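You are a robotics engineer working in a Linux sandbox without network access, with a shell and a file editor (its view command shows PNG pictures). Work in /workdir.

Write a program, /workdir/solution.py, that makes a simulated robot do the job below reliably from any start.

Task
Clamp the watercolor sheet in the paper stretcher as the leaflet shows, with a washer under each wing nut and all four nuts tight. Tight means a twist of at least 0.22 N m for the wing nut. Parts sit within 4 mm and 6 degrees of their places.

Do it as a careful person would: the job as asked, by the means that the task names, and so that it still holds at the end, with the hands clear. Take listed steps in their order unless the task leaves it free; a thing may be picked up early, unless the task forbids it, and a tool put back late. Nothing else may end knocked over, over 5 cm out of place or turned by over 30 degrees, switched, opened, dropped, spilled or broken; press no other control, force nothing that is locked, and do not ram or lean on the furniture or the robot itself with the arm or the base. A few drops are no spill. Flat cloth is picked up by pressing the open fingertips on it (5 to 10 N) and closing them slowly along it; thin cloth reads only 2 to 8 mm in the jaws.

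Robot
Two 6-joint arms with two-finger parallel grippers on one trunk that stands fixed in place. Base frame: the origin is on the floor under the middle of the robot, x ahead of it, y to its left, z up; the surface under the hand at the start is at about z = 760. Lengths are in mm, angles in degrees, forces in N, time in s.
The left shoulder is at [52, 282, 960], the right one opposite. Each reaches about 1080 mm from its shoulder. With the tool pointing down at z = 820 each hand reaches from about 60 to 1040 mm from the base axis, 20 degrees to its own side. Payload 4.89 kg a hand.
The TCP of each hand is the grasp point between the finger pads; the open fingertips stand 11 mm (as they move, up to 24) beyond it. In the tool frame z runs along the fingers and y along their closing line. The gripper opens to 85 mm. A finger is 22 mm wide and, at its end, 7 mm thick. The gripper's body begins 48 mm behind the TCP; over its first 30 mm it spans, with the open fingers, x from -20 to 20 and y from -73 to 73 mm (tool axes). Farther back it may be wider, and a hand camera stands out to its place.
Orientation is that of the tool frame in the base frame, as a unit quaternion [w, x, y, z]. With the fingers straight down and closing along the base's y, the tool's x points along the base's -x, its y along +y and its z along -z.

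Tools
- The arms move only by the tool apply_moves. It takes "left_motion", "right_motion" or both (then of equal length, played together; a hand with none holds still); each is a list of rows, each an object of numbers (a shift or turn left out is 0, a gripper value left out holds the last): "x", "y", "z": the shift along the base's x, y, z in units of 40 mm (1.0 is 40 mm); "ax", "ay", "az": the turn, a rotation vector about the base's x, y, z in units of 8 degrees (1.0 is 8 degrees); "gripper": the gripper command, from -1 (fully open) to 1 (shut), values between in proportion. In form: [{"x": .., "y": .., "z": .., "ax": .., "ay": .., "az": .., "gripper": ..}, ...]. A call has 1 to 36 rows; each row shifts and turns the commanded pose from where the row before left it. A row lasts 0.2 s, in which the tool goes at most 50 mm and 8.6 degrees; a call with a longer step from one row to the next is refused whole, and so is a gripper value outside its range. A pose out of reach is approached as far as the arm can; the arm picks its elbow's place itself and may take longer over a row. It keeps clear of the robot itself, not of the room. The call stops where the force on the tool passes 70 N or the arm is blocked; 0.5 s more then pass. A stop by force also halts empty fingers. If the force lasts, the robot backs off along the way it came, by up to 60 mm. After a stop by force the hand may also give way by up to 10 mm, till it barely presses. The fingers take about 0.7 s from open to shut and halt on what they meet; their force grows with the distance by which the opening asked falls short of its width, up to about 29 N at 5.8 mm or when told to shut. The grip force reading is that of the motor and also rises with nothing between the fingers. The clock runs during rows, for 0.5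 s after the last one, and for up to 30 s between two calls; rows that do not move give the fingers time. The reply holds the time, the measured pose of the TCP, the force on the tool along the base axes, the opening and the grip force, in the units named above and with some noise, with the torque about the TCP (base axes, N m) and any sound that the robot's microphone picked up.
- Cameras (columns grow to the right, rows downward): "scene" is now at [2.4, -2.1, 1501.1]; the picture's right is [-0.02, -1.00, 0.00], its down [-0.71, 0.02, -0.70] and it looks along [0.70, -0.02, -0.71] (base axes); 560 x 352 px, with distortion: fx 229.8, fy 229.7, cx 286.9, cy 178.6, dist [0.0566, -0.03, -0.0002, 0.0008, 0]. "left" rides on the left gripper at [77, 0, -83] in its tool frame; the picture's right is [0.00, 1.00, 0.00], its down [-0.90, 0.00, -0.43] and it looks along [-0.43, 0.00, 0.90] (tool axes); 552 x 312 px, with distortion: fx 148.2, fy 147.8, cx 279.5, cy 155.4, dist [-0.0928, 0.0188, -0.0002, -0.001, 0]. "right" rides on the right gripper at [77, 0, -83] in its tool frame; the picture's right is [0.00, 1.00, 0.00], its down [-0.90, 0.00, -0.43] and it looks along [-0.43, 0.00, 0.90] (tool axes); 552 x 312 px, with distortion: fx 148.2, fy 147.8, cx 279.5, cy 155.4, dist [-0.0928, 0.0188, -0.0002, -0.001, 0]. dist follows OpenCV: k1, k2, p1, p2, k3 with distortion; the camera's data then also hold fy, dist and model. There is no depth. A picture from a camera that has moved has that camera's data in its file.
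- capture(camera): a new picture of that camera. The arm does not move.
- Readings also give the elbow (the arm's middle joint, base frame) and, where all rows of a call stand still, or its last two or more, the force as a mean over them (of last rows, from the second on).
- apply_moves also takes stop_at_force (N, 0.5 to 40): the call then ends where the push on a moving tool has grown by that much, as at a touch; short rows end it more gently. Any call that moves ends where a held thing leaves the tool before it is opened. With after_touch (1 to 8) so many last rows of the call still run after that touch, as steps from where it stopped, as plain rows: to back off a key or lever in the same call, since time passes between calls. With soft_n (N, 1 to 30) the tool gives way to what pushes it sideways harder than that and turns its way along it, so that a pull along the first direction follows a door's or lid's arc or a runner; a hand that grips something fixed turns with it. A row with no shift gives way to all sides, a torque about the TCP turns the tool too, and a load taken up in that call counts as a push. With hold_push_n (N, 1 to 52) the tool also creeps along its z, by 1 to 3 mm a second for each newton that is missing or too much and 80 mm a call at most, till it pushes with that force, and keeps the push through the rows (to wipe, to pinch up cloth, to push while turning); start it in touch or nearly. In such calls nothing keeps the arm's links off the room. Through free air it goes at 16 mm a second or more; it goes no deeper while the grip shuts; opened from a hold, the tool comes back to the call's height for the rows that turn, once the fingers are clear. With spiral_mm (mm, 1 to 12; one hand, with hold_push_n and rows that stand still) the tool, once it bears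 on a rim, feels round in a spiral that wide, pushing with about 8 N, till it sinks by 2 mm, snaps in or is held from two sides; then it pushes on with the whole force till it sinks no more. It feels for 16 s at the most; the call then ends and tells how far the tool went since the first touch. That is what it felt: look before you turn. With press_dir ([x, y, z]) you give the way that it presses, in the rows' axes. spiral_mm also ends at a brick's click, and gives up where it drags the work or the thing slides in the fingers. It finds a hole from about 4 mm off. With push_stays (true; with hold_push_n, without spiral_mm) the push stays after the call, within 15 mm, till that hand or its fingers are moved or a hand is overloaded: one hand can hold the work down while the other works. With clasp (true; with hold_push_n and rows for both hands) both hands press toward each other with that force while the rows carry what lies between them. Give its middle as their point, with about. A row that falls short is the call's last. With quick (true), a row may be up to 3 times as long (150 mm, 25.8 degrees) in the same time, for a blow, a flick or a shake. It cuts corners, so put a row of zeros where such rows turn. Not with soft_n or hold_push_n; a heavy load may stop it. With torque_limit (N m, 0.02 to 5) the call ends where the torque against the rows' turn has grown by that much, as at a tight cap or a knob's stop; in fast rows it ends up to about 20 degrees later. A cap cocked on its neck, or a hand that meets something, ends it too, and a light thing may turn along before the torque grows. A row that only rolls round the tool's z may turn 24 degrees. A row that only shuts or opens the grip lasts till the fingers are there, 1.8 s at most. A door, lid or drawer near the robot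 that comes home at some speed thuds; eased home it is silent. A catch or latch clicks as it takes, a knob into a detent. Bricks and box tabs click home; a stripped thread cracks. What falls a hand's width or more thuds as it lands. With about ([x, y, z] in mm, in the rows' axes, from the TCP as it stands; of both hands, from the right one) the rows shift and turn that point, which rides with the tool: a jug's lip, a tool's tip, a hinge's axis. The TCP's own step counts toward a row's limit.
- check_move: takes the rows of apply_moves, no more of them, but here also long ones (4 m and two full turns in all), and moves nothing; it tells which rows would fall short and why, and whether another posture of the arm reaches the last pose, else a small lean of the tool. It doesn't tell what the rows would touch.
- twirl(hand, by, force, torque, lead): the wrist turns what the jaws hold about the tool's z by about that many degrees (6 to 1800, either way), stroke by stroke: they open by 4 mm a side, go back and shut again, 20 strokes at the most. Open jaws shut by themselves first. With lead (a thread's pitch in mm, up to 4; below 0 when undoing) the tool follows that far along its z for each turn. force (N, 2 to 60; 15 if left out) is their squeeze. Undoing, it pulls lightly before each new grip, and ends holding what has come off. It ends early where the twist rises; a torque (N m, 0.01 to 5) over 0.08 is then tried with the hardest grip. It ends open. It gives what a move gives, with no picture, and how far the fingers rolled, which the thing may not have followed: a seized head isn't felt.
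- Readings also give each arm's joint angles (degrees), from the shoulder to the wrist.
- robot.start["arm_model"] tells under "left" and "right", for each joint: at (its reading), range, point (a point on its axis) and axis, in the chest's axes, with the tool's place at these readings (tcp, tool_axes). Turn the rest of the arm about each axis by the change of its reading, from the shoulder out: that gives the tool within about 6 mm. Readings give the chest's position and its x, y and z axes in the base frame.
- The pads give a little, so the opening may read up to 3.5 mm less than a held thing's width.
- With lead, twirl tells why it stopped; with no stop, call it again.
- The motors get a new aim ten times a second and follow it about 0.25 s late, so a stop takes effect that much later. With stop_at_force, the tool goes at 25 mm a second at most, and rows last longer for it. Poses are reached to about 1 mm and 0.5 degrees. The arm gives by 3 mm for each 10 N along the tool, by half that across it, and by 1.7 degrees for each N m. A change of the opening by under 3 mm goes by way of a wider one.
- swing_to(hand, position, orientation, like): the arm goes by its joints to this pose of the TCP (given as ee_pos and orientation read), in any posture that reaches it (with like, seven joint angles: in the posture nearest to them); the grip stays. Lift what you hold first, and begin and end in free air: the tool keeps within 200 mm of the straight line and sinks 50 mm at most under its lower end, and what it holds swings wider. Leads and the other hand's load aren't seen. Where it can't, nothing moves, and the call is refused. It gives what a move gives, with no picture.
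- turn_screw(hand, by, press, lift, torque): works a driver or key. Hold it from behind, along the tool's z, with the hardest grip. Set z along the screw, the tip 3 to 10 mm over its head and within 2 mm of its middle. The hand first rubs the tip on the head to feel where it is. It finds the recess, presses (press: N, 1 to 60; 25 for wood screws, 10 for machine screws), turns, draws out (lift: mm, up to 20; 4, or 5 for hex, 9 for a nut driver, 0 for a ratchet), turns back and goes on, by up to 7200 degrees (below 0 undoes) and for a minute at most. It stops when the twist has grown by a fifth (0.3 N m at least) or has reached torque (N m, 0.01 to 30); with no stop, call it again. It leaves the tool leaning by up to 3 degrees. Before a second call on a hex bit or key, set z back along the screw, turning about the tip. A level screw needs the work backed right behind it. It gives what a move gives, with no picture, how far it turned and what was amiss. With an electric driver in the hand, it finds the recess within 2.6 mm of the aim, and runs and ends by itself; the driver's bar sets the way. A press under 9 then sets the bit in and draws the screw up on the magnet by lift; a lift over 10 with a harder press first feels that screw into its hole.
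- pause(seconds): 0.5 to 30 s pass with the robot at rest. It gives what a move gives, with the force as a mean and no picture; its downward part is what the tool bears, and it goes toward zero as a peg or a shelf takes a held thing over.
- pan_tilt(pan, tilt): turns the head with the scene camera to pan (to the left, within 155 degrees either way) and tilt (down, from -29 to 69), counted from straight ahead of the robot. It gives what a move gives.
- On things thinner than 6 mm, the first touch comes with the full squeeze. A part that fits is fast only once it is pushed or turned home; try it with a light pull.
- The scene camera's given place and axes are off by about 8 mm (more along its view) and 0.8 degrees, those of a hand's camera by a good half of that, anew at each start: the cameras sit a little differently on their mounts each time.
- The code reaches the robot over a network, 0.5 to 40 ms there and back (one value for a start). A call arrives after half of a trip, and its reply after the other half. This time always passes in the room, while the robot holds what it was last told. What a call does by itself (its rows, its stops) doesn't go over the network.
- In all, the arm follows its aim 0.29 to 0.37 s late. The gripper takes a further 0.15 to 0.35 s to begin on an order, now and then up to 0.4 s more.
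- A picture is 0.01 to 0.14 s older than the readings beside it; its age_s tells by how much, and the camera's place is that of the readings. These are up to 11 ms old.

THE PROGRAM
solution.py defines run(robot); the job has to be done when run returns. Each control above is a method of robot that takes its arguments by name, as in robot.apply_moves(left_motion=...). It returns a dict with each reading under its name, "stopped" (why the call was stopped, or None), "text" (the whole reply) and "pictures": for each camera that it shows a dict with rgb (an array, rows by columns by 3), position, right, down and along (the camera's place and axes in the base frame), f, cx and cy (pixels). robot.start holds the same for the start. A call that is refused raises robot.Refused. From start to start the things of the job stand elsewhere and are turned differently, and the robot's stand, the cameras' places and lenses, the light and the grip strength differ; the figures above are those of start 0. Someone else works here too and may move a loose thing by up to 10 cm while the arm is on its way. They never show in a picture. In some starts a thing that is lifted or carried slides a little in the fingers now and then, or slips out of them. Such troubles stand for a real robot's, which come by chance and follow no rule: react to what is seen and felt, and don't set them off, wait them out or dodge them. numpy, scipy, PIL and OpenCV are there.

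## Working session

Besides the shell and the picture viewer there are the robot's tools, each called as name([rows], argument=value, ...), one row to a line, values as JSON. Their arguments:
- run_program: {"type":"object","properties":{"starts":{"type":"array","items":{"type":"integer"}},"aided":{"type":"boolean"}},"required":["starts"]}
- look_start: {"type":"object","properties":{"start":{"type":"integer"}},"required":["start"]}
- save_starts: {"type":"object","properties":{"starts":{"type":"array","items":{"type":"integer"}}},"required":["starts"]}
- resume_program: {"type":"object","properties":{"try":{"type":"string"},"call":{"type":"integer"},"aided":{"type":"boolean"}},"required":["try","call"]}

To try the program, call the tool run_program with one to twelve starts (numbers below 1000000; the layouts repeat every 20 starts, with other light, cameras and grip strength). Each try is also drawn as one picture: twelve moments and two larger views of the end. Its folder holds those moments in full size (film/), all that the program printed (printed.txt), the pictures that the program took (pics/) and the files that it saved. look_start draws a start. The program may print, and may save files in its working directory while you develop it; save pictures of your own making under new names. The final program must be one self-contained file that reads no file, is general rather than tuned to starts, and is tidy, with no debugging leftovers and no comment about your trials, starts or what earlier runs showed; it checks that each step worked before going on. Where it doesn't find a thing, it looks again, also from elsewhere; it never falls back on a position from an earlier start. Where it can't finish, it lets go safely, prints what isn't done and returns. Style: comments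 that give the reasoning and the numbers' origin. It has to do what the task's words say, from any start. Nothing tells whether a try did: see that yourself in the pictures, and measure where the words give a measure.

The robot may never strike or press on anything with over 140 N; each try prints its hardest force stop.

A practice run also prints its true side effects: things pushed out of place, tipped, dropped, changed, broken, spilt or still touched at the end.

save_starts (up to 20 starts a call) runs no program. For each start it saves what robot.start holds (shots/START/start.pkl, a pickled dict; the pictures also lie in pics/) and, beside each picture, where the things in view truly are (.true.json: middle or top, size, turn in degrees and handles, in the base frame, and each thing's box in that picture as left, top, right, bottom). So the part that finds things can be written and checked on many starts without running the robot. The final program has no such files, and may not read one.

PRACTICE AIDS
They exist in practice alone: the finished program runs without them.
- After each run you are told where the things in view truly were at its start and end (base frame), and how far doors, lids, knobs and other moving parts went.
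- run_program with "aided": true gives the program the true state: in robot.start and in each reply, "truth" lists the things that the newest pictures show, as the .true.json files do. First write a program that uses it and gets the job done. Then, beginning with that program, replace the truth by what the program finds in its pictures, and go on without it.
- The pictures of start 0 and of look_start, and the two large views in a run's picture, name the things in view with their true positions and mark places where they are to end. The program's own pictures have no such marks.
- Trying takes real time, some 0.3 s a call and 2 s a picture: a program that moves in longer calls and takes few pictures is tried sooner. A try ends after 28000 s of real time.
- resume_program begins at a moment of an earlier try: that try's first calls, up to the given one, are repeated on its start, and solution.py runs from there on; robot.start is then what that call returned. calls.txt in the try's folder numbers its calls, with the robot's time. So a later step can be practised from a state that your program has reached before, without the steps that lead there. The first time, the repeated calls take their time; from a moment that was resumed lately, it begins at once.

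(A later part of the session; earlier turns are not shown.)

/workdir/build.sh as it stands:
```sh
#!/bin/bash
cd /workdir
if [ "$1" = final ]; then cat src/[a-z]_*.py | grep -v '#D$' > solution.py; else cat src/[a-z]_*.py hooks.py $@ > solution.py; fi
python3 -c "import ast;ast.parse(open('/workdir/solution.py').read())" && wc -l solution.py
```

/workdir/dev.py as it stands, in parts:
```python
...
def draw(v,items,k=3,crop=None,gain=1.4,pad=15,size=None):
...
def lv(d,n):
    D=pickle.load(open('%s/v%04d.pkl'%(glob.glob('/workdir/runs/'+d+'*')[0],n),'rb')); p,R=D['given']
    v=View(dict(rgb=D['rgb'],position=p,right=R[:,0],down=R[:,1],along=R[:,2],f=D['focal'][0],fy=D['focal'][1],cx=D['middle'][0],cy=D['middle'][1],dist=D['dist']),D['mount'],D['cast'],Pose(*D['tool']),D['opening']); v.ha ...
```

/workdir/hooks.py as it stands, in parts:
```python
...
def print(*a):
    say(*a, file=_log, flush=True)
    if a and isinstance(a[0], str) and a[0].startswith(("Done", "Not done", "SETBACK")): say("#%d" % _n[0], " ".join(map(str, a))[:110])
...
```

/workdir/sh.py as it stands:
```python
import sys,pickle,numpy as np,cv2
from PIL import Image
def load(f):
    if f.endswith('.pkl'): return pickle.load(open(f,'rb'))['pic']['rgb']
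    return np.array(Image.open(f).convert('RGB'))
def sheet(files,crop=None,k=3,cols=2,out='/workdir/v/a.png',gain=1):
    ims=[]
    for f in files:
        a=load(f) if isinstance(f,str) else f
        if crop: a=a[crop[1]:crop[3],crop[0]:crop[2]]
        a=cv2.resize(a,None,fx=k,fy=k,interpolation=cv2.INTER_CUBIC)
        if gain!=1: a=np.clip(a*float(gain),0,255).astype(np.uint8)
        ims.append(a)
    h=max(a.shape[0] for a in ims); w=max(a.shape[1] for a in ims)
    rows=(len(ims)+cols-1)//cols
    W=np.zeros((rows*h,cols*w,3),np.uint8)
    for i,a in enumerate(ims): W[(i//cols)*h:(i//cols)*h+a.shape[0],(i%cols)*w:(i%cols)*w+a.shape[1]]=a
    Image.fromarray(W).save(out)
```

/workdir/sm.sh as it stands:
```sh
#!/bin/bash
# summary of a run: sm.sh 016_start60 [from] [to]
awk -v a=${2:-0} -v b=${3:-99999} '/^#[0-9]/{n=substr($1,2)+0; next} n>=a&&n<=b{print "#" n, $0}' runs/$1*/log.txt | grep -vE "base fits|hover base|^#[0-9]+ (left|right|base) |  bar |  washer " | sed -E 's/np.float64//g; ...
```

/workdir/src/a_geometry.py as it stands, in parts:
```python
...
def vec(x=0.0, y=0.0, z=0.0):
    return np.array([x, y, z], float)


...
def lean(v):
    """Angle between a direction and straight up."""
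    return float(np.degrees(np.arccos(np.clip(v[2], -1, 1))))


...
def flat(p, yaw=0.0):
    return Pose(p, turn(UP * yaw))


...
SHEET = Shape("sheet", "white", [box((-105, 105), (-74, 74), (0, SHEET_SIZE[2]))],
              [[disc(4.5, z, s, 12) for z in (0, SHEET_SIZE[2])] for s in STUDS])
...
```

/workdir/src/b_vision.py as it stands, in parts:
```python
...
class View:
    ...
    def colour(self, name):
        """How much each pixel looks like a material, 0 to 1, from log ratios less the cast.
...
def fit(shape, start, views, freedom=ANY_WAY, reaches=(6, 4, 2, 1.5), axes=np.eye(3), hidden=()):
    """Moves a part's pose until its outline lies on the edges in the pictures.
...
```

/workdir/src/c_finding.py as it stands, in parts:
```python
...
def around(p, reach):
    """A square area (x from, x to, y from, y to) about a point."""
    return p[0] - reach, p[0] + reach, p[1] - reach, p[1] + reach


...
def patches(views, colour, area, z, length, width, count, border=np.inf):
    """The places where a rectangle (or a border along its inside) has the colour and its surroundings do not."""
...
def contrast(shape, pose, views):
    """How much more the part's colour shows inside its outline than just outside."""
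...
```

```bash
cd /workdir; for s in 160 167 170 171 178 175; do echo "--- $s"; ./sm.sh 022_start$s 0 400 120 | grep -E "SEATED|LAP|push|CHECK|SETBACK|=="; done
```

```text
--- 160
#15 == the sheet
#59 == a short bar
#87 SEATED 1.01 [-2.4 -2.1 2.5]
#89 push [-8. 0.4 -0.9] [0.5 -0.5 0.1]
#93 CHECK short bar 0.56 [-0.72 1.08 0.] True
#93 == a short bar
#119 SEATED 0.4 [1.5 0.6 2.3]
#121 push [8.4 -0.94 0.7] [-0.1 -0.4 0.1]
#125 CHECK short bar 0.76 [0.56 -1.06 0.] True
#125 == a long bar
#153 SEATED 2.83 [2.4 -0.7 3.6]
#155 push [0.54 7.21 -2.8] [-0.7 1.1 0.4]
#159 CHECK long bar 0.68 [-0.64 1.36 0.] True
#166 LAP [1. 1. 1.] 2.12
#171 LAP [-1. 1. 1.] 6.62
#177 push [-10.29 -3.78 0.8] [0.4 -1.5 0.5]
#179 push [3.72 10.42 0.1] [-0.2 1.2 0.]
#188 LAP [-1. 1. 1.] 0.32
#188 == a long bar
#221 SEATED 2.75 [-5.3 -2.3 6.1]
#223 push [0.16 -7.4 -3.8] [0.9 0. -0.2]
#227 CHECK long bar 0.64 [2.85 -3.15 0.] True
#235 LAP [1. -1. 1.] 6.72
#241 push [8.02 3.39 0.6] [0.7 -0.3 0.]
#243 push [-4.22 -9.2 -0.3] [-0.4 1. 0.5]
#250 LAP [1. -1. 1.] 0.22
#256 LAP [-1. -1. 1.] 0.22
--- 167
#15 == the sheet
#51 == a short bar
#75 SEATED -0.25 [0.3 -0.1 2.8]
#77 push [-7.6 0.59 0.2] [-0.1 0.9 0.1]
#81 CHECK short bar 0.42 [0.95 1.11 0.] True
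#81 == a short bar
#105 SEATED 10.31 [0.3 3.2 -1.8]
#107 SEATED 1.21 [-0.7 5. 5.3]
#109 push [8.1 -0.49 -1.1] [0.7 -0.3 0.3]
#113 CHECK short bar 0.78 [-0.9 -0.73 0.] True
#113 == a long bar
#142 SEATED 3.38 [-0.1 -0.2 0.5]
#144 push [-0.52 6.6 -0.2] [1.1 1. 0.6]
#148 CHECK long bar 0.77 [1.07 1.53 0.] True
#152 LAP [1. 1. 1.] 6.72
#161 push [9.22 -3.86 0.8] [-0.5 -1.3 0.]
#163 push [-3.64 10.08 -1.1] [-0.1 -0.3 -0.2]
#172 LAP [1. 1. 1.] 0.12
#177 LAP [-1. 1. 1.] 0.12
#177 == a long bar
#207 SEATED 3.78 [-1. 0.7 -0.5]
#209 push [0.09 -6.6 -0.5] [-1.5 -0.7 0.4]
#213 CHECK long bar 0.64 [0.48 -0.76 0.] True
#217 LAP [1. -1. 1.] 0.02
#223 LAP [-1. -1. 1.] 0.22
--- 170
#15 == the sheet
#50 == a short bar
#73 SEATED -0.37 [-0.3 0.3 0.9]
#75 push [-8.3 0.08 0.8] [0.3 -0.5 0.5]
#79 CHECK short bar 0.81 [0.64 0.73 0.] True
#79 == a short bar
#96 SETBACK the right hand was stopped: stopped in row 1 (right hand): the held thing left the tool; the commanded pose 
#101 CHECK short bar 0.07 [1.53 -0.9 0.] False
#129 SEATED 0.39 [3.1 -0.8 2.2]
#131 push [8.89 -0.42 0.3] [-0.7 0.2 0.9]
#135 CHECK short bar 0.8 [0.41 -0.86 0.] True
#135 == a long bar
#161 SEATED 3.54 [-0.4 -0.4 0.9]
#163 push [-0.95 5.93 0.2] [-0.3 -1.6 -0.3]
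#167 CHECK long bar 0.75 [1.4 1.14 0.] True
#170 LAP [1. 1. 1.] 6.82
#175 push [9.24 -2.71 0.3] [0.1 0.8 -0.5]
#177 push [-3.16 10.77 -0.8] [0.9 0.2 -0.5]
#182 LAP [1. 1. 1.] 0.12
#189 LAP [-1. 1. 1.] 0.32
#189 == a long bar
#218 SEATED 3.98 [1.4 3.5 0.4]
#220 push [0.45 -5.91 -0.1] [0.1 0.2 0.6]
#226 CHECK long bar 0.42 [-3.49 -2.06 0.] True
#232 LAP [1. -1. 1.] 2.12
#237 LAP [-1. -1. 1.] 6.82
#244 push [-14.43 5.11 0.4] [-0.3 -0.3 -1.5]
#246 push [1.01 -5.34 0.2] [-0.1 -0.9 0.6]
#251 LAP [-1. -1. 1.] 0.32
--- 171
#15 == the sheet
#50 == a short bar
#74 SEATED -0.71 [-1. -3.8 1.5]
#76 push [-8.4 0.94 0.] [0. 1.2 -1.3]
#80 CHECK short bar 0.7 [0.42 1.31 0.] True
#80 == a short bar
#104 SEATED 0.46 [-0.6 0.5 2.7]
#106 push [7.8 0.06 -0.7] [0.1 0.5 0.1]
#110 CHECK short bar 0.77 [0.59 -0.56 0.] True
#110 == a long bar
#139 SEATED 2.76 [-0.4 0.1 1.4]
#141 push [-0.56 6.8 0.8] [0.1 0.2 -0.3]
#145 CHECK long bar 0.77 [-0.78 1.61 0.] True
#151 LAP [1. 1. 1.] 2.12
#158 LAP [-1. 1. 1.] 6.72
#165 push [-9.27 -4.03 1.6] [-0.7 -0.9 0.7]
#167 push [4.02 11.93 -0.5] [-0.4 -0.1 -0.4]
#173 LAP [-1. 1. 1.] 0.42
#173 == a long bar
#209 SEATED 3.52 [-4. -0.4 0.6]
#211 push [0.07 -6.7 -0.8] [0. 0.1 0.3]
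#215 CHECK long bar 0.72 [1.36 -2.33 0.] True
#218 LAP [1. -1. 1.] 7.02
#225 push [9.46 3.32 -0.3] [1. -0.3 0.]
#227 push [-3.91 -11.13 -0.3] [0.5 -0.2 0.1]
#232 LAP [1. -1. 1.] 0.22
#239 LAP [-1. -1. 1.] 0.22
--- 178
#15 == the sheet
#47 == a short bar
#70 SEATED -0.88 [-0.9 -1.2 1.3]
#72 push [-8.53 -0.16 0.6] [0.5 0.8 -0.7]
#76 CHECK short bar 0.56 [0.79 1.1 0.] True
#76 == a short bar
#104 SEATED -0.38 [-0.2 3.3 1.5]
#106 push [9. 0.35 -0.2] [-0.4 -0.1 -0.4]
#110 CHECK short bar 0.77 [0.36 -0.43 0.] True
#110 == a long bar
#134 SEATED 0.88 [2.6 -1. 2.5]
#136 push [-0.13 5.69 -0.1] [1.3 -1.3 1.1]
#140 CHECK long bar 0.72 [-0.42 0.81 0.] True
#143 LAP [1. 1. 1.] 0.22
#148 LAP [-1. 1. 1.] 0.22
#148 == a long bar
#173 SEATED 3.62 [-6.6 -2.1 6.2]
#175 push [0.18 -6.89 -3.9] [-2. -0.1 0.9]
#179 CHECK long bar 0.68 [0.58 -2.63 0.] True
#182 LAP [1. -1. 1.] 6.82
#187 push [6.22 2.62 -0.2] [-0.2 0.4 -0.2]
#189 push [-4.25 -11.21 0.5] [-0.9 0.1 -0.7]
#195 LAP [1. -1. 1.] 0.22
#200 LAP [-1. -1. 1.] 0.22
--- 175
#15 == the sheet
#47 == a short bar
#74 SEATED 0.65 [-4.1 0.5 0.5]
#76 push [-7.53 0.19 -1.2] [-0.4 0. 0.9]
#80 CHECK short bar 0.82 [0.74 0.16 0.] True
#80 == a short bar
#109 SEATED -1.06 [1.2 -0.9 0.7]
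#111 push [8.63 -0.23 0.2] [-2.4 0.3 0.2]
#115 CHECK short bar 0.78 [-0.81 -0.8 0.] True
#115 == a long bar
#138 SEATED 3.09 [0.8 -1. 6.2]
#140 push [0.89 6.77 -3.3] [-1.3 -0.7 0.1]
#144 CHECK long bar 0.62 [-1.8 2.52 0.] True
#151 LAP [1. 1. 1.] 2.02
#158 LAP [-1. 1. 1.] 6.82
#164 push [-12.22 -3.58 -0.3] [0.9 -0.5 -0.3]
#166 push [3.92 12.53 -0.4] [0.6 -0.4 0.]
#172 LAP [-1. 1. 1.] 0.22
#172 == a long bar
#199 SEATED 3.08 [-1.3 2.4 7.7]
#201 push [-0.44 -7.04 -4.1] [-0.8 0.2 -0.1]
#205 CHECK long bar 0.74 [1.11 -1.47 0.] True
#210 LAP [1. -1. 1.] 7.12
#215 push [8.43 3.02 -0.6] [0.5 0.2 0.3]
#217 push [-2.09 -8.44 -0.3] [0.6 0.4 0.8]
#225 LAP [1. -1. 1.] 0.12
#230 LAP [-1. -1. 1.] 0.02
```

```bash
cd /workdir && ./build.sh roll.py
```

```text
1797 solution.py
```

run_program(starts=[180,189,194,199,190,187])

```text
start 180: the program ran to its end; ended at 633 s after 376 calls; force stops 0; side effects: none; picture: runs/023_start180/film.png
truly, at the start (base frame, mm): paper stretcher middle [709.0, 85.0, 784.0], turned -100.0 degrees; watercolor sheet middle [770.0, 394.0, 785.0], turned -92.0 degrees; short lap bar middle [638.0, -145.0, 783.0], turned -90.0 degrees; long lap bar middle [758.0, -185.0, 783.0], turned -90.0 degrees; short lap bar middle [695.0, -145.0, 783.0], turned -90.0 degrees; long lap bar middle [815.0, -185.0, 783.0], turned -90.0 degrees; nylon washer middle [652.0, 487.0, 777.0], turned -92.0 degrees; nylon washer middle [650.0, 427.0, 777.0], turned -92.0 degrees; nylon washer middle [648.0, 367.0, 777.0], turned -92.0 degrees; nylon washer middle [646.0, 307.0, 777.0], turned -92.0 degrees; wing nut middle [782.0, -396.0, 770.0], turned -62.0 degrees; wing nut middle [587.0, -340.0, 770.0], turned 68.0 degrees; wing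 nut middle [679.0, -411.0, 770.0], turned 56.0 degrees; wing nut middle [779.0, -335.0, 778.0], turned -70.0 degrees; paper rest board middle [734.0, 395.0, 772.0], turned -92.0 degrees; stretcher bar board middle [728.0, -200.0, 768.0], turned -90.0 degrees
truly, at the end (base frame, mm): paper stretcher middle [708.0, 84.0, 784.0], turned -100.0 degrees; watercolor sheet middle [709.0, 85.0, 781.0], turned -100.0 degrees; short lap bar middle [725.0, 176.0, 788.0], turned -10.0 degrees; long lap bar middle [769.0, 73.0, 788.0], turned -100.0 degrees; short lap bar middle [692.0, -7.0, 788.0], turned 170.0 degrees; long lap bar middle [648.0, 96.0, 788.0], turned -100.0 degrees; nylon washer middle [652.0, 487.0, 777.0], turned -92.0 degrees; nylon washer middle [650.0, 427.0, 777.0], turned -92.0 degrees; nylon washer middle [648.0, 367.0, 777.0], turned -92.0 degrees; nylon washer middle [646.0, 307.0, 777.0], turned -92.0 degrees; wing nut middle [782.0, -396.0, 770.0], turned -62.0 degrees; wing nut middle [587.0, -340.0, 770.0], turned 68.0 degrees; wing nut middle [679.0, -411.0, 770.0], turned 56.0 degrees; wing nut middle [779.0, -335.0, 778.0], turned -70.0 degrees; stretcher bar board middle [728.0, -200.0, 768.0], turned -90.0 degrees; paper rest board middle [734.0, 395.0, 772.0], turned -92.0 degrees
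truly, parts that move: watercolour set lid turns from 0 (shut) to 184 (open) degrees: -0 at the start, -0 to -0 on the way, -0 at the end
#87 SETBACK forced flip
#113 SETBACK flipped
#155 SETBACK the short bar has rolled over
#259 SETBACK forced flip
#281 SETBACK flipped
#320 SETBACK the long bar has rolled over
#374 Done: the sheet is clamped and all four wing nuts are tight.

start 189: the program ran to its end; ended at 419 s after 259 calls; force stops 0; side effects: none; picture: runs/023_start189/film.png
truly, at the start (base frame, mm): paper stretcher middle [631.0, -26.0, 784.0], turned -89.0 degrees; watercolor sheet middle [664.0, 250.0, 785.0], turned -90.0 degrees; short lap bar middle [506.0, -273.0, 777.0], turned -72.0 degrees; long lap bar middle [658.0, -335.0, 783.0], turned -90.0 degrees; short lap bar middle [677.0, -199.0, 771.0], turned 1.0 degrees; long lap bar middle [734.0, -436.0, 775.0], turned -110.0 degrees; nylon washer middle [543.0, 340.0, 777.0], turned -90.0 degrees; nylon washer middle [543.0, 280.0, 777.0], turned -90.0 degrees; nylon washer middle [543.0, 220.0, 777.0], turned -90.0 degrees; nylon washer middle [543.0, 160.0, 777.0], turned -90.0 degrees; wing nut middle [658.0, -529.0, 770.0], turned -73.0 degrees; wing nut middle [487.0, -447.0, 770.0], turned 44.0 degrees; wing nut middle [548.0, -466.0, 778.0], turned -83.0 degrees; wing nut middle [607.0, -555.0, 770.0], turned -115.0 degrees; paper rest board middle [628.0, 250.0, 772.0], turned -90.0 degrees; stretcher bar board middle [628.0, -350.0, 768.0], turned -90.0 degrees
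truly, at the end (base frame, mm): paper stretcher middle [633.0, -26.0, 784.0], turned -88.0 degrees; watercolor sheet middle [634.0, -26.0, 781.0], turned -88.0 degrees; short lap bar middle [630.0, 67.0, 788.0], turned 2.0 degrees; long lap bar middle [572.0, -27.0, 788.0], turned -88.0 degrees; short lap bar middle [636.0, -119.0, 788.0], turned 1.0 degrees; long lap bar middle [695.0, -25.0, 788.0], turned -88.0 degrees; nylon washer middle [543.0, 340.0, 777.0], turned -90.0 degrees; nylon washer middle [543.0, 280.0, 777.0], turned -90.0 degrees; nylon washer middle [543.0, 220.0, 777.0], turned -90.0 degrees; nylon washer middle [543.0, 160.0, 777.0], turned -90.0 degrees; wing nut middle [658.0, -529.0, 770.0], turned -73.0 degrees; wing nut middle [487.0, -447.0, 770.0], turned 44.0 degrees; wing nut middle [548.0, -466.0, 778.0], turned -83.0 degrees; wing nut middle [607.0, -555.0, 770.0], turned -115.0 degrees; stretcher bar board middle [628.0, -350.0, 768.0], turned -90.0 degrees; paper rest board middle [628.0, 250.0, 772.0], turned -90.0 degrees
truly, parts that move: watercolour set lid turns from 0 (shut) to 184 (open) degrees: -0 at the start, -0 to -0 on the way, -0 at the end
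#67 SETBACK forced roll short bar 60 [ 610. -223.  865.] -60
#71 SETBACK slipped
#185 SETBACK forced flip
#188 SETBACK the long bar has been moved
#257 Done: the sheet is clamped and all four wing nuts are tight.

start 194: the program ran to its end; ended at 1028 s after 561 calls; force stops 0; side effects: none; picture: runs/023_start194/film.png
truly, at the start (base frame, mm): paper stretcher middle [750.0, 79.0, 784.0], turned -90.0 degrees; watercolor sheet middle [764.0, 400.0, 785.0], turned -92.0 degrees; short lap bar middle [598.0, -62.0, 771.0], turned 90.0 degrees; long lap bar middle [758.0, -185.0, 783.0], turned -90.0 degrees; short lap bar middle [681.0, -409.0, 767.0], turned -5.0 degrees; long lap bar middle [815.0, -185.0, 783.0], turned -90.0 degrees; nylon washer middle [646.0, 493.0, 777.0], turned -92.0 degrees; nylon washer middle [644.0, 433.0, 777.0], turned -92.0 degrees; nylon washer middle [642.0, 373.0, 777.0], turned -92.0 degrees; nylon washer middle [641.0, 313.0, 777.0], turned -92.0 degrees; wing nut middle [681.0, -231.0, 778.0], turned 135.0 degrees; wing nut middle [677.0, -324.0, 778.0], turned 123.0 degrees; wing nut middle [627.0, -367.0, 767.0], turned 6.0 degrees; wing nut middle [764.0, -319.0, 778.0], turned 7.0 degrees; paper rest board middle [728.0, 401.0, 772.0], turned -92.0 degrees; stretcher bar board middle [728.0, -200.0, 768.0], turned -90.0 degrees
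truly, at the end (base frame, mm): paper stretcher middle [747.0, 83.0, 784.0], turned -91.0 degrees; watercolor sheet middle [748.0, 83.0, 781.0], turned -91.0 degrees; short lap bar middle [749.0, 176.0, 788.0], turned -1.0 degrees; long lap bar middle [625.0, 58.0, 782.0], turned 144.0 degrees; short lap bar middle [746.0, -9.0, 788.0], turned 0.0 degrees; long lap bar middle [702.0, 84.0, 792.0], turned -80.0 degrees; nylon washer middle [646.0, 493.0, 777.0], turned -92.0 degrees; nylon washer middle [644.0, 433.0, 777.0], turned -92.0 degrees; nylon washer middle [642.0, 373.0, 777.0], turned -92.0 degrees; nylon washer middle [641.0, 313.0, 777.0], turned -92.0 degrees; wing nut middle [681.0, -231.0, 778.0], turned 135.0 degrees; wing nut middle [677.0, -324.0, 778.0], turned 123.0 degrees; wing nut middle [627.0, -367.0, 767.0], turned 6.0 degrees; wing nut middle [764.0, -319.0, 778.0], turned 7.0 degrees; stretcher bar board middle [728.0, -200.0, 768.0], turned -90.0 degrees; paper rest board middle [728.0, 401.0, 772.0], turned -92.0 degrees
truly, parts that move: watercolour set lid turns from 0 (shut) to 184 (open) degrees: -0 at the start, -0 to -0 on the way, -0 at the end
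#60 SETBACK forced flip
#80 SETBACK flipped
#118 SETBACK the short bar has rolled over
#204 SETBACK forced roll long bar 50 [730. -33. 865.] -60
#208 SETBACK slipped
#349 SETBACK the long bar is not in its place
#387 SETBACK the right hand was stopped: stopped in row 3 (right hand): the force on the tool changed by as much as
#397 SETBACK the stretcher was not found
#405 SETBACK the stretcher was not found
#413 SETBACK the stretcher was not found
#421 SETBACK the stretcher was not found
#429 SETBACK the stretcher was not found
#492 SETBACK the long bar does not go down its stud
#554 SETBACK the long bar does not go down its stud
#560 Not done: a long bar and what follows (the long bar does not go down its stud).

start 199: the program ran to its end; ended at 165 s after 101 calls; force stops 0; side effects: none; picture: runs/023_start199/film.png
truly, at the start (base frame, mm): paper stretcher middle [653.0, -57.0, 784.0], turned -90.0 degrees; watercolor sheet middle [666.0, 257.0, 785.0], turned -91.0 degrees; short lap bar middle [540.0, -348.0, 783.0], turned 85.0 degrees; long lap bar middle [658.0, -335.0, 783.0], turned -90.0 degrees; short lap bar middle [595.0, -295.0, 783.0], turned -90.0 degrees; long lap bar middle [741.0, -438.0, 779.0], turned 106.0 degrees; nylon washer middle [547.0, 348.0, 777.0], turned -91.0 degrees; nylon washer middle [546.0, 288.0, 777.0], turned -91.0 degrees; nylon washer middle [545.0, 228.0, 777.0], turned -91.0 degrees; nylon washer middle [544.0, 168.0, 777.0], turned -91.0 degrees; wing nut middle [488.0, -247.0, 770.0], turned 43.0 degrees; wing nut middle [622.0, -574.0, 770.0], turned -52.0 degrees; wing nut middle [503.0, -95.0, 770.0], turned -8.0 degrees; wing nut middle [538.0, -473.0, 778.0], turned -6.0 degrees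; paper rest board middle [630.0, 257.0, 772.0], turned -91.0 degrees; stretcher bar board middle [628.0, -350.0, 768.0], turned -90.0 degrees
truly, at the end (base frame, mm): paper stretcher middle [653.0, -57.0, 784.0], turned -90.0 degrees; watercolor sheet middle [654.0, -57.0, 781.0], turned -90.0 degrees; short lap bar middle [540.0, -348.0, 783.0], turned 85.0 degrees; long lap bar middle [658.0, -335.0, 783.0], turned -90.0 degrees; short lap bar middle [595.0, -295.0, 783.0], turned -90.0 degrees; long lap bar middle [741.0, -438.0, 779.0], turned 106.0 degrees; nylon washer middle [547.0, 348.0, 777.0], turned -91.0 degrees; nylon washer middle [546.0, 288.0, 777.0], turned -91.0 degrees; nylon washer middle [545.0, 228.0, 777.0], turned -91.0 degrees; nylon washer middle [544.0, 168.0, 777.0], turned -91.0 degrees; wing nut middle [488.0, -247.0, 770.0], turned 43.0 degrees; wing nut middle [622.0, -574.0, 770.0], turned -52.0 degrees; wing nut middle [503.0, -95.0, 770.0], turned -8.0 degrees; wing nut middle [538.0, -473.0, 778.0], turned -6.0 degrees; stretcher bar board middle [628.0, -350.0, 768.0], turned -90.0 degrees; paper rest board middle [630.0, 257.0, 772.0], turned -91.0 degrees
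#70 SETBACK the sheet does not lie flat on the stretcher
#101 Not done: the sheet and what follows (no loose sheet was found).

start 190: the program ran to its end; ended at 97 s after 50 calls; force stops 0; side effects: none; picture: runs/023_start190/film.png
truly, at the start (base frame, mm): paper stretcher middle [612.0, 62.0, 784.0], turned -179.0 degrees; watercolor sheet middle [674.0, 395.0, 785.0], turned -90.0 degrees; short lap bar middle [532.0, -140.0, 783.0], turned -87.0 degrees; long lap bar middle [647.0, -205.0, 781.0], turned 87.0 degrees; short lap bar middle [589.0, -137.0, 783.0], turned -87.0 degrees; long lap bar middle [711.0, -172.0, 783.0], turned -87.0 degrees; nylon washer middle [554.0, 486.0, 777.0], turned -90.0 degrees; nylon washer middle [553.0, 426.0, 777.0], turned -90.0 degrees; nylon washer middle [553.0, 366.0, 777.0], turned -90.0 degrees; nylon washer middle [553.0, 306.0, 777.0], turned -90.0 degrees; wing nut middle [549.0, -386.0, 770.0], turned 35.0 degrees; wing nut middle [524.0, -311.0, 778.0], turned -133.0 degrees; wing nut middle [708.0, -324.0, 778.0], turned -69.0 degrees; wing nut middle [601.0, -397.0, 770.0], turned -38.0 degrees; stretcher bar board middle [625.0, -191.0, 768.0], turned -87.0 degrees; paper rest board middle [638.0, 395.0, 772.0], turned -90.0 degrees
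truly, at the end (base frame, mm): paper stretcher middle [612.0, 62.0, 784.0], turned -179.0 degrees; watercolor sheet middle [674.0, 395.0, 785.0], turned -90.0 degrees; short lap bar middle [532.0, -140.0, 783.0], turned -87.0 degrees; long lap bar middle [647.0, -205.0, 781.0], turned 87.0 degrees; short lap bar middle [589.0, -137.0, 783.0], turned -87.0 degrees; long lap bar middle [711.0, -172.0, 783.0], turned -87.0 degrees; nylon washer middle [554.0, 486.0, 777.0], turned -90.0 degrees; nylon washer middle [553.0, 426.0, 777.0], turned -90.0 degrees; nylon washer middle [553.0, 366.0, 777.0], turned -90.0 degrees; nylon washer middle [553.0, 306.0, 777.0], turned -90.0 degrees; wing nut middle [549.0, -386.0, 770.0], turned 35.0 degrees; wing nut middle [524.0, -311.0, 778.0], turned -133.0 degrees; wing nut middle [708.0, -324.0, 778.0], turned -69.0 degrees; wing nut middle [601.0, -397.0, 770.0], turned -38.0 degrees; stretcher bar board middle [625.0, -191.0, 768.0], turned -87.0 degrees; paper rest board middle [638.0, 395.0, 772.0], turned -90.0 degrees
truly, parts that move: watercolour set lid turns from 0 (shut) to 184 (open) degrees: -0 at the start, -0 to -0 on the way, -0 at the end
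#50 Not done: the sheet and what follows (no loose sheet was found).

start 187: the program ran to its end; ended at 524 s after 312 calls; force stops 0; side effects: none; picture: runs/023_start187/film.png
truly, at the start (base frame, mm): paper stretcher middle [605.0, -100.0, 784.0], turned -90.0 degrees; watercolor sheet middle [623.0, 194.0, 785.0], turned -91.0 degrees; short lap bar middle [487.0, -275.0, 778.0], turned -88.0 degrees; long lap bar middle [608.0, -385.0, 783.0], turned -90.0 degrees; short lap bar middle [545.0, -345.0, 783.0], turned -90.0 degrees; long lap bar middle [665.0, -385.0, 783.0], turned -90.0 degrees; nylon washer middle [503.0, 286.0, 777.0], turned -91.0 degrees; nylon washer middle [502.0, 227.0, 777.0], turned -91.0 degrees; nylon washer middle [501.0, 167.0, 777.0], turned -91.0 degrees; nylon washer middle [500.0, 107.0, 777.0], turned -91.0 degrees; wing nut middle [533.0, -447.0, 778.0], turned 14.0 degrees; wing nut middle [488.0, -649.0, 770.0], turned 26.0 degrees; wing nut middle [598.0, -535.0, 778.0], turned 171.0 degrees; wing nut middle [461.0, -576.0, 770.0], turned -23.0 degrees; paper rest board middle [586.0, 195.0, 772.0], turned -91.0 degrees; stretcher leaflet middle [822.0, -100.0, 895.0], turned -90.0 degrees
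truly, at the end (base frame, mm): paper stretcher middle [605.0, -101.0, 784.0], turned -90.0 degrees; watercolor sheet middle [605.0, -100.0, 781.0], turned -89.0 degrees; short lap bar middle [606.0, -193.0, 788.0], turned 0.0 degrees; long lap bar middle [543.0, -101.0, 788.0], turned -90.0 degrees; short lap bar middle [604.0, -8.0, 788.0], turned -179.0 degrees; long lap bar middle [667.0, -101.0, 788.0], turned -90.0 degrees; nylon washer middle [503.0, 286.0, 777.0], turned -91.0 degrees; nylon washer middle [502.0, 227.0, 777.0], turned -91.0 degrees; nylon washer middle [501.0, 167.0, 777.0], turned -91.0 degrees; nylon washer middle [500.0, 107.0, 777.0], turned -91.0 degrees; wing nut middle [533.0, -447.0, 778.0], turned 14.0 degrees; wing nut middle [488.0, -649.0, 770.0], turned 26.0 degrees; wing nut middle [598.0, -535.0, 778.0], turned 171.0 degrees; wing nut middle [461.0, -576.0, 770.0], turned -23.0 degrees; stretcher bar board middle [578.0, -400.0, 768.0], turned -90.0 degrees; paper rest board middle [586.0, 195.0, 772.0], turned -91.0 degrees
truly, parts that move: watercolour set lid turns from 0 (shut) to 184 (open) degrees: -0 at the start, -0 to -0 on the way, -0 at the end
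#63 SETBACK forced flip
#87 SETBACK flipped
#122 SETBACK the short bar has rolled over
#218 SETBACK forced roll long bar -68 [ 584. -195.  865.] -35
#222 SETBACK slipped
#310 Done: the sheet is clamped and all four wing nuts are tight.
```

```bash
cd /workdir; head -20 runs/023_start190/log.txt | cut -c1-200; ./sm.sh 023_start190 0 100 160; echo; ./sm.sh 023_start199 0 110 160; cat t33.py; cat dev.py
```

```text
#1 t4 l n6 [640.  431.3 915.5] yaw -0.0 lean 0.2 F [0.3 0.3 0.5] T [ 0.01 -0.01 -0.02] w 85.1   
#1 t4 r n6 [629.1 -89.4 912.2] yaw -0.0 lean 10.0 F [ 0.1 -0.8  0.2] T [0.03 0.02 0.01] w 85.1   
#2 look left
#3 look right
#4 t7 l n11 [629.7 471.  860.6] yaw 80.1 lean 14.9 F [-0.7 -0.6  0.2] T [ 0.01 -0.02  0.01] w 85.1   
#4 t7 r n11 [ 625.5 -352.4  921.1] yaw 0.0 lean 9.9 F [ 0.1  0.  -0.8] T [0.03 0.02 0.02] w 85.1   
#5 look left
#6 look right
#7 t12 l n21 [628.4 504.9 877.3] yaw -80.0 lean 0.2 F [ 0.8 -0.5 -0.3] T [ 0.   -0.06  0.02] w 85.1   
#7 t12 r n21 [ 617.2 -346.1  866.5] yaw 80.0 lean 15.1 F [-0.3 -0.9 -0.4] T [ 0.    0.02 -0.04] w 85.1   
#8 look left
#9 look right
#10 t17 l n21 [652.1 500.1 866.8] yaw -0.1 lean 24.7 F [-0.5  0.1 -0.1] T [-0.01 -0.01 -0.02] w 85.1   
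#10 t17 r n21 [ 618.6 -346.2  887.7] yaw -80.0 lean 0.4 F [-0.6 -0.3  0.2] T [-0.03  0.01  0.02] w 85.1   
#11 look left
#12 look right
#13 t20 l n11 [657.3 389.9 874.8] yaw 0.0 lean 10.0 F [0.2 0.6 0.2] T [ 0.    0.02 -0.01] w 85.1   
#13 t20 r n11 [ 640.5 -371.5  867.6] yaw 0.1 lean 25.1 F [-0.5 -0.9  0. ] T [-0.01 -0.02  0.  ] w 85.1   
#14 look left
#15 look right
#15 == the sheet
#20 locate sheet [672.18 389.87 784.18] -> None
#28 locate sheet [673.65 394.24 785.57] -> None
#43 locate sheet [673.68 394.38 784.79] -> None
#50 Not done: the sheet and what follows (no loose sheet was found).

#17 == the sheet
#22 locate sheet [660.33 254.09 788.57] -> (([665.8 , 256.98, 783.78]), 89.1, 0.3)
#24 holes 312.6 [23.81 23.76 24.36 23.2] 0.74
#26 take sheet [-0.05 -1.2 -0.04] 0.78
#34 sheet 0.59 0.52 [3.14 1.02 87.01] [0.18 16.03 -0.39]
#40 sheet 0.66 0.62 [4.11 0.6 80.99] [0.17 15.98 0.1]
#47 sheet 0.69 0.53 [3.95 1.07 70.45] [0.22 15.55 0.17]
#47 far holes [92.58 1.39 45.78] 22.08
#49 sheet 0.62 0.55 [2.73 0.06 83.35] [-0.36 16.07 0.]
#55 sheet 0.63 0.55 [3.24 -0.51 80.69] [0.18 16.05 0.09]
#58 sheet 0.74 0.53 [3.91 -0.04 49.24] [0.12 15.81 0.08]
#58 far holes [92.43 0.11 24.17] 0.31
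#60 sheet 0.71 0.38 [-0.25 -0.82 37.51] [0.03 9.57 -0.04]
#64 near holes [-90.97 -0.77 52.8] [0.29 -0. 0.] -0.56
#70 holes 6.0 [29.76 15.43 33.8 11.4] 0.42
#70 SETBACK the sheet does not lie flat on the stretcher
#75 locate sheet [654.07 -59.38 782.6] -> None
#90 locate sheet [654.14 -59.08 782.67] -> None
#101 Not done: the sheet and what follows (no loose sheet was found).
from dev import *
r=sys.argv[1]
ns=[int(f[-8:-4]) for f in sorted(glob.glob('runs/%s/v*.pkl'%r))]
want=list(map(int,sys.argv[2:]))
ns=[n for n in ns if want[0]<=n<=want[1]] if len(want)==2 else want
print(ns)
ims=[]
for n in ns:
    v=lv(r,n); im=np.clip(v.rgb*1.3,0,255).astype('u1').copy(); cv2.putText(im,str(n),(5,20),0,0.7,(0,255,0),2); ims.append(im)
sheet(ims,k=1,cols=3)
import sys,glob,os,pickle,json,time
exec(open('/workdir/src/a_geometry.py').read()); exec(open('/workdir/src/b_vision.py').read())
if os.path.exists('/workdir/src/c_finding.py'): exec(open('/workdir/src/c_finding.py').read())
from sh import sheet
np.set_printoptions(precision=2,suppress=True,linewidth=160)
def loadrun(d,redo=False):
    D=pickle.load(open(d+'/data.pkl','rb'))
    V={n:View(p,tool=Pose(*pose)) for n,c,p,pose in D['tags']}
    for n,c,p,pose in D['tags']: V[n].hand=c
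    T=D['truth']; get=lambda n:[t for t in T if t['name']==n]
    P=np.array(get('watercolor sheet')[0]['centre']); x=P[0]-36; yb=P[1]-590
    if redo or not os.path.exists(d+'/fix2.npy'):
        t=time.time()
        fr,z,e=calibrate([V['R%d'%i] for i in range(5)],(x-170,x+130,yb-360,yb+200),760,True); print(fr,z,e)
        fl,z,e=calibrate([V['L%d'%i] for i in range(1,5)],(x-170,x+130,P[1]-220,P[1]+330),760,True); print(fl,z,e,time.time()-t)
        np.save(d+'/fix2.npy',np.array([fl,fr]))
    fl,fr=np.load(d+'/fix2.npy')
    cast={'right':np.median([V['R%d'%i].cast for i in range(5)],0),'left':np.median([V['L%d'%i].cast for i in range(1,5)],0)}
    for v in V.values(): v.cast=cast[v.hand]; v.set_mount(fl if v.hand=='left' else fr)
    return V,get,D,x,yb
def draw(v,items,k=3,crop=None,gain=1.4,pad=15,size=None):
    im=np.clip(cv2.resize(v.rgb,None,fx=k,fy=k,interpolation=cv2.INTER_CUBIC)*gain,0,255).astype('u1'); al=[]
    for s,p in items:
        pts,n,_=outline(s,p,v); uv=v.project(pts); al.append(uv)
        for a in uv:
            if abs(a).max()<2000: cv2.circle(im,(int((a[0]+.5)*k),int((a[1]+.5)*k)),1,(0,255,0),-1)
    if size:
        c=(np.median(np.concatenate(al),0)*k).astype(int); im=cv2.copyMakeBorder(im,size,size,size,size,0); c=np.clip(c,0,[552*k,312*k])
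        return im[c[1]+size-size//2:c[1]+size+size//2,c[0]+size-size//2:c[0]+size+size//2]
    if crop: im=im[crop[1]*k:crop[3]*k,crop[0]*k:crop[2]*k]
    return im
def lv(d,n):
    D=pickle.load(open('%s/v%04d.pkl'%(glob.glob('/workdir/runs/'+d+'*')[0],n),'rb')); p,R=D['given']
    v=View(dict(rgb=D['rgb'],position=p,right=R[:,0],down=R[:,1],along=R[:,2],f=D['focal'][0],fy=D['focal'][1],cx=D['middle'][0],cy=D['middle'][1],dist=D['dist']),D['mount'],D['cast'],Pose(*D['tool']),D['opening']); v.hand=D['hand']; return v
```

```bash
cd /workdir && grep -E "^(left|right|base) " runs/023_start190/log.txt runs/023_start199/log.txt | cut -c1-400; grep -h -E "^(left|right) \[" runs/019*/log.txt runs/022*/log.txt | head -40; cat > t40.py <<'EOF'
from dev import *
ims=[]
for r,ns in (('023_start190',(2,18,20)),('023_start199',(22,70,75))):
    have=[int(f[-8:-4]) for f in sorted(glob.glob('runs/%s/v*.pkl'%r))]; print(have)
    for n in ns:
        n=min(have,key=lambda h:abs(h-n)); v=lv(r,n); im=np.clip(v.rgb,0,255).astype('u1').copy(); cv2.putText(im,str(n),(5,20),0,0.7,(0,255,0),2); ims.append(im)
sheet(ims,k=1,cols=3)
EOF
python3 t40.py
```

```text
runs/023_start190/log.txt:left [ 2.61  1.7  -3.02 -0.12  0.08 -0.24]
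runs/023_start190/log.txt:right [ 3.88 -2.01  1.88  0.32  0.57 -0.11]
runs/023_start190/log.txt:base [613.31  63.96 760.  ] 1.3644933763332512 {'sheet': [array([672., 390., 784.])], 'short bar': [array([ 533., -139.,  783.]), array([ 590., -136.,  783.])], 'long bar': [array([ 711., -171.,  783.]), array([ 651., -204.,  777.])], 'washer': [array([552., 305., 775.]), array([552., 366., 775.]), array([553., 426., 775.]), array([553., 486., 775.])], 'wing nut': [array(
runs/023_start199/log.txt:left [ 1.26  2.99  7.34  0.12  0.25 -0.22]
runs/023_start199/log.txt:right [ 1.91 -0.42  7.76 -0.19  0.14  0.24]
runs/023_start199/log.txt:base [655.05 -53.7  760.  ] 89.77554299541622 {'sheet': [array([660., 254., 789.])], 'short bar': [array([ 540., -346.,  782.]), array([ 596., -292.,  781.])], 'long bar': [array([ 664., -334.,  777.]), array([ 742., -436.,  778.])], 'washer': [array([667., 135., 775.]), array([545., 229., 775.]), array([546., 289., 775.]), array([547., 349., 775.])], 'wing nut': [array([
left [-0.88 -1.41  4.38 -0.6  -0.22 -0.07] 0.14104563393499348
right [ 0.18 -1.54  4.   -0.06  0.04  0.23] 0.1405784387478093
left [ 2.22  0.72 -4.93 -0.27 -0.2   0.09] 0.18548154865362676
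right [-0.97  2.21 -4.93 -0.28  0.22  0.3 ] 0.1470895511552044
left [-3.17  4.24  6.06 -0.13  0.17 -0.02] 0.10970382828537595
right [-1.99  1.77 -1.02  0.05 -0.04 -0.18] 0.14365431728765543
left [ 4.88  1.41 -2.48 -0.71 -0.23  0.34] 0.11720959800729247
right [ 3.09 -2.82 -2.12 -0.33  0.21  0.04] 0.1822701879345061
left [-3.99  0.33  3.44  0.1  -0.14 -0.39] 0.10736066960845392
right [ 0.03  2.62  4.79  0.11 -0.3   0.4 ] 0.19513248679720618
left [-6.37  1.96 -8.76  0.44  0.06 -0.17] 0.21756767900421892
right [ 3.61  7.27 -0.98  0.06  0.33 -0.31] 0.22599682844287372
left [-0.41 -3.39  1.91 -0.34 -0.27 -0.16] 0.19399037251213258
right [ 1.74  4.75 -4.33 -0.3   0.05  0.23] 0.19977313450092993
left [ 1.84 -2.13  1.96 -0.54  0.24 -0.22] 0.18102312337435933
right [-2.02 -4.28 -9.4  -0.01  0.09  0.27] 0.16631531133509725
left [ 0.45  4.59  2.05 -0.07 -0.02  0.12] 0.0954884083473928
right [ 2.36  1.2  -2.39  0.16  0.18 -0.24] 0.16684854029864482
left [-5.16  0.19  1.06  0.01  0.04  0.11] 0.13104666693919853
right [-0.5  -6.28  0.7   0.13 -0.17 -0.27] 0.1578446965405078
left [ 2.04 -1.48 -5.42 -0.27  0.32  0.19] 0.1545299650364882
right [ 0.12 -1.51  1.55 -0.34 -0.13  0.5 ] 0.167185714355071
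left [ 3.92 -0.02 -1.06  0.23 -0.58  0.73] 0.16132392031568088
right [ 3.62  0.02 -9.2   0.01 -0.34  0.12] 0.20521368604568124
left [-3.33  2.73 -3.89  0.02  0.04  0.38]
right [ -3.24  -5.47 -15.46  -0.17  -0.17  -0.08]
left [-2.15 -0.17 -0.   -0.46 -0.18  0.49]
right [ 1.45 -3.9  -8.64  0.02  0.13 -0.64]
left [-1.35 -5.74  6.83 -0.52  0.32 -0.19]
right [-2.55 -2.34 -2.16  0.23  0.27 -0.1 ]
left [ 3.39  3.78  7.26 -0.64  0.15  0.02]
right [ 7.95  5.86  9.28 -0.04 -0.47  0.29]
left [ 5.77 -1.56 -1.85  0.19  0.35  0.3 ]
right [ 0.87 -0.8  -1.07  0.29 -0.07 -0.49]
left [-1.23 -1.75 -1.84 -0.08  0.41 -0.21]
right [ 1.16  1.74 -0.48 -0.06 -0.17 -0.27]
[2, 3, 5, 6, 8, 9, 11, 12, 14, 15, 18, 20, 22, 24, 26, 28, 31, 33, 35, 37, 39, 41, 43, 46, 48, 50]
[2, 4, 5, 7, 8, 10, 11, 13, 14, 16, 17, 20, 22, 24, 26, 34, 40, 47, 49, 55, 58, 60, 70, 73, 75, 77, 79, 82, 84, 86, 88, 90, 92, 94, 97, 99, 101]
```

View /workdir/v/a.png

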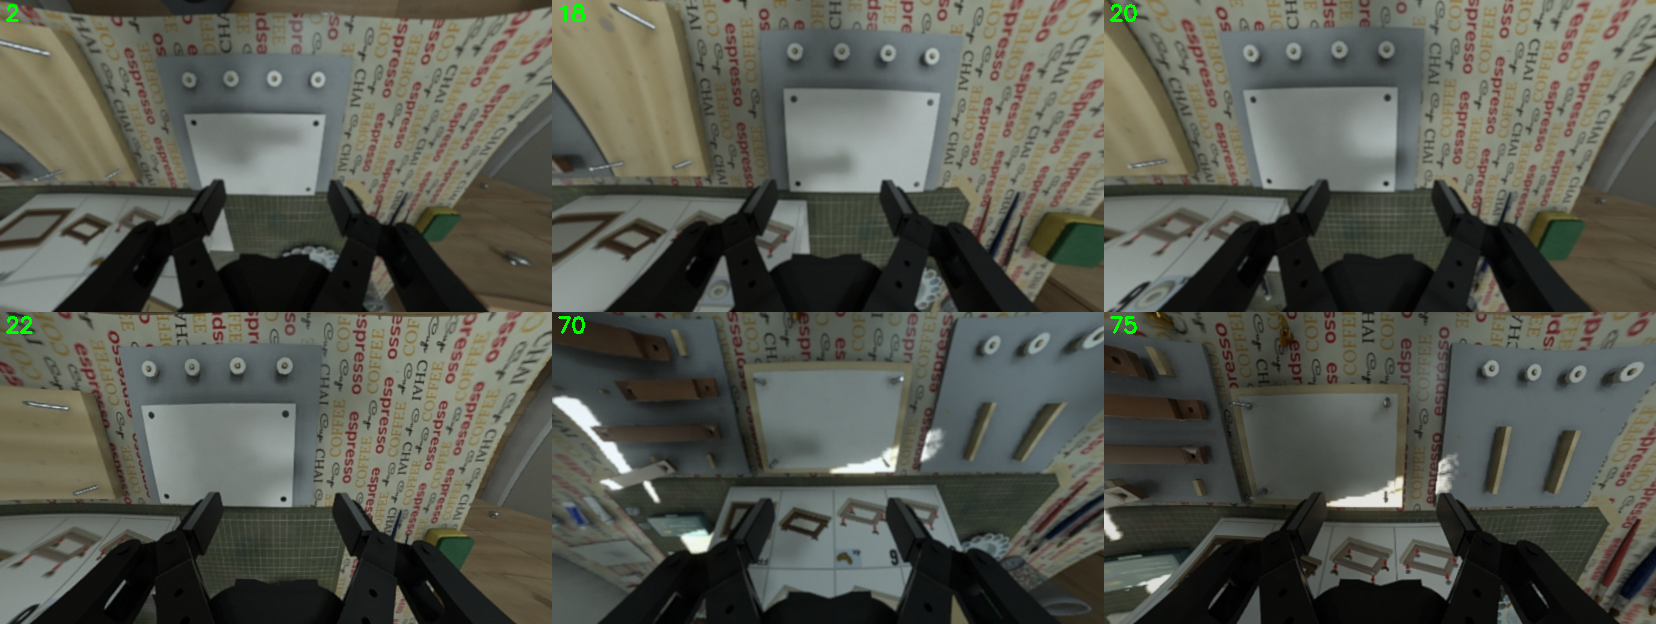

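```bash
cd /workdir && cat > t41.py <<'EOF'
from dev import *
for r,ns,g in (('023_start190',(18,20),vec(672,390,784)),('023_start190',(26,28),vec(672,390,784)),('023_start199',(73,75),vec(654,-59,782)),('023_start199',(20,22),vec(660,254,784))):
    views=[lv(r,n) for n in ns]
    for p in patches(views,'white',around(g,260),g[2],210,148,3):
        q=fit(SHEET,p,views,(50,50,20,5,5,30),(8,6,4,2,1.5))
        print(r,ns,p.p,round(p.contrast,2),'->',q.p,round(q.yaw,1),round(lean(q.R[:,2]),1),'q %.2f holes %.2f c %.2f'%(q.quality,q.holes,contrast(SHEET,q,views)))
ims=[]
v=lv('023_start190',18); p=flat((674,395,784.2),90); ims.append(draw(v,[(SHEET,p)],k=4,crop=(200,70,400,200),gain=1.2))
v=lv('023_start199',70); p=flat((654,-57,780),90); ims.append(draw(v,[(SHEET,p)],k=4,crop=(180,40,380,170),gain=1.4))
im=(v.colour('white')*255).astype('u1')[40:170,180:380]; ims.append(cv2.resize(np.dstack([im]*3),None,fx=4,fy=4))
v=lv('023_start190',18); im=(v.colour('white')*255).astype('u1')[70:200,200:400]; ims.append(cv2.resize(np.dstack([im]*3),None,fx=4,fy=4))
sheet(ims,k=1,cols=2)
EOF
python3 t41.py
```

```text
023_start190 (18, 20) [676. 394. 784.] 0.2 -> [674.   395.   784.65] 89.5 0.4 q 0.47 holes 0.48 c 0.20
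023_start190 (26, 28) [676. 394. 784.] 0.19 -> [673.83 394.94 784.92] 89.5 0.3 q 0.48 holes 0.51 c 0.20
023_start199 (73, 75) [634. -19. 782.] 0.22 -> [631.23 -25.33 780.97] -0.4 0.6 q 0.22 holes 0.12 c 0.14
023_start199 (73, 75) [666.  61. 782.] 0.2 -> [656.75  57.47 790.47] 89.0 1.4 q 0.19 holes 0.04 c 0.16
023_start199 (20, 22) [668. 258. 784.] 0.26 -> [665.8  256.98 783.78] 89.1 0.3 q 0.74 holes 0.76 c 0.26
```

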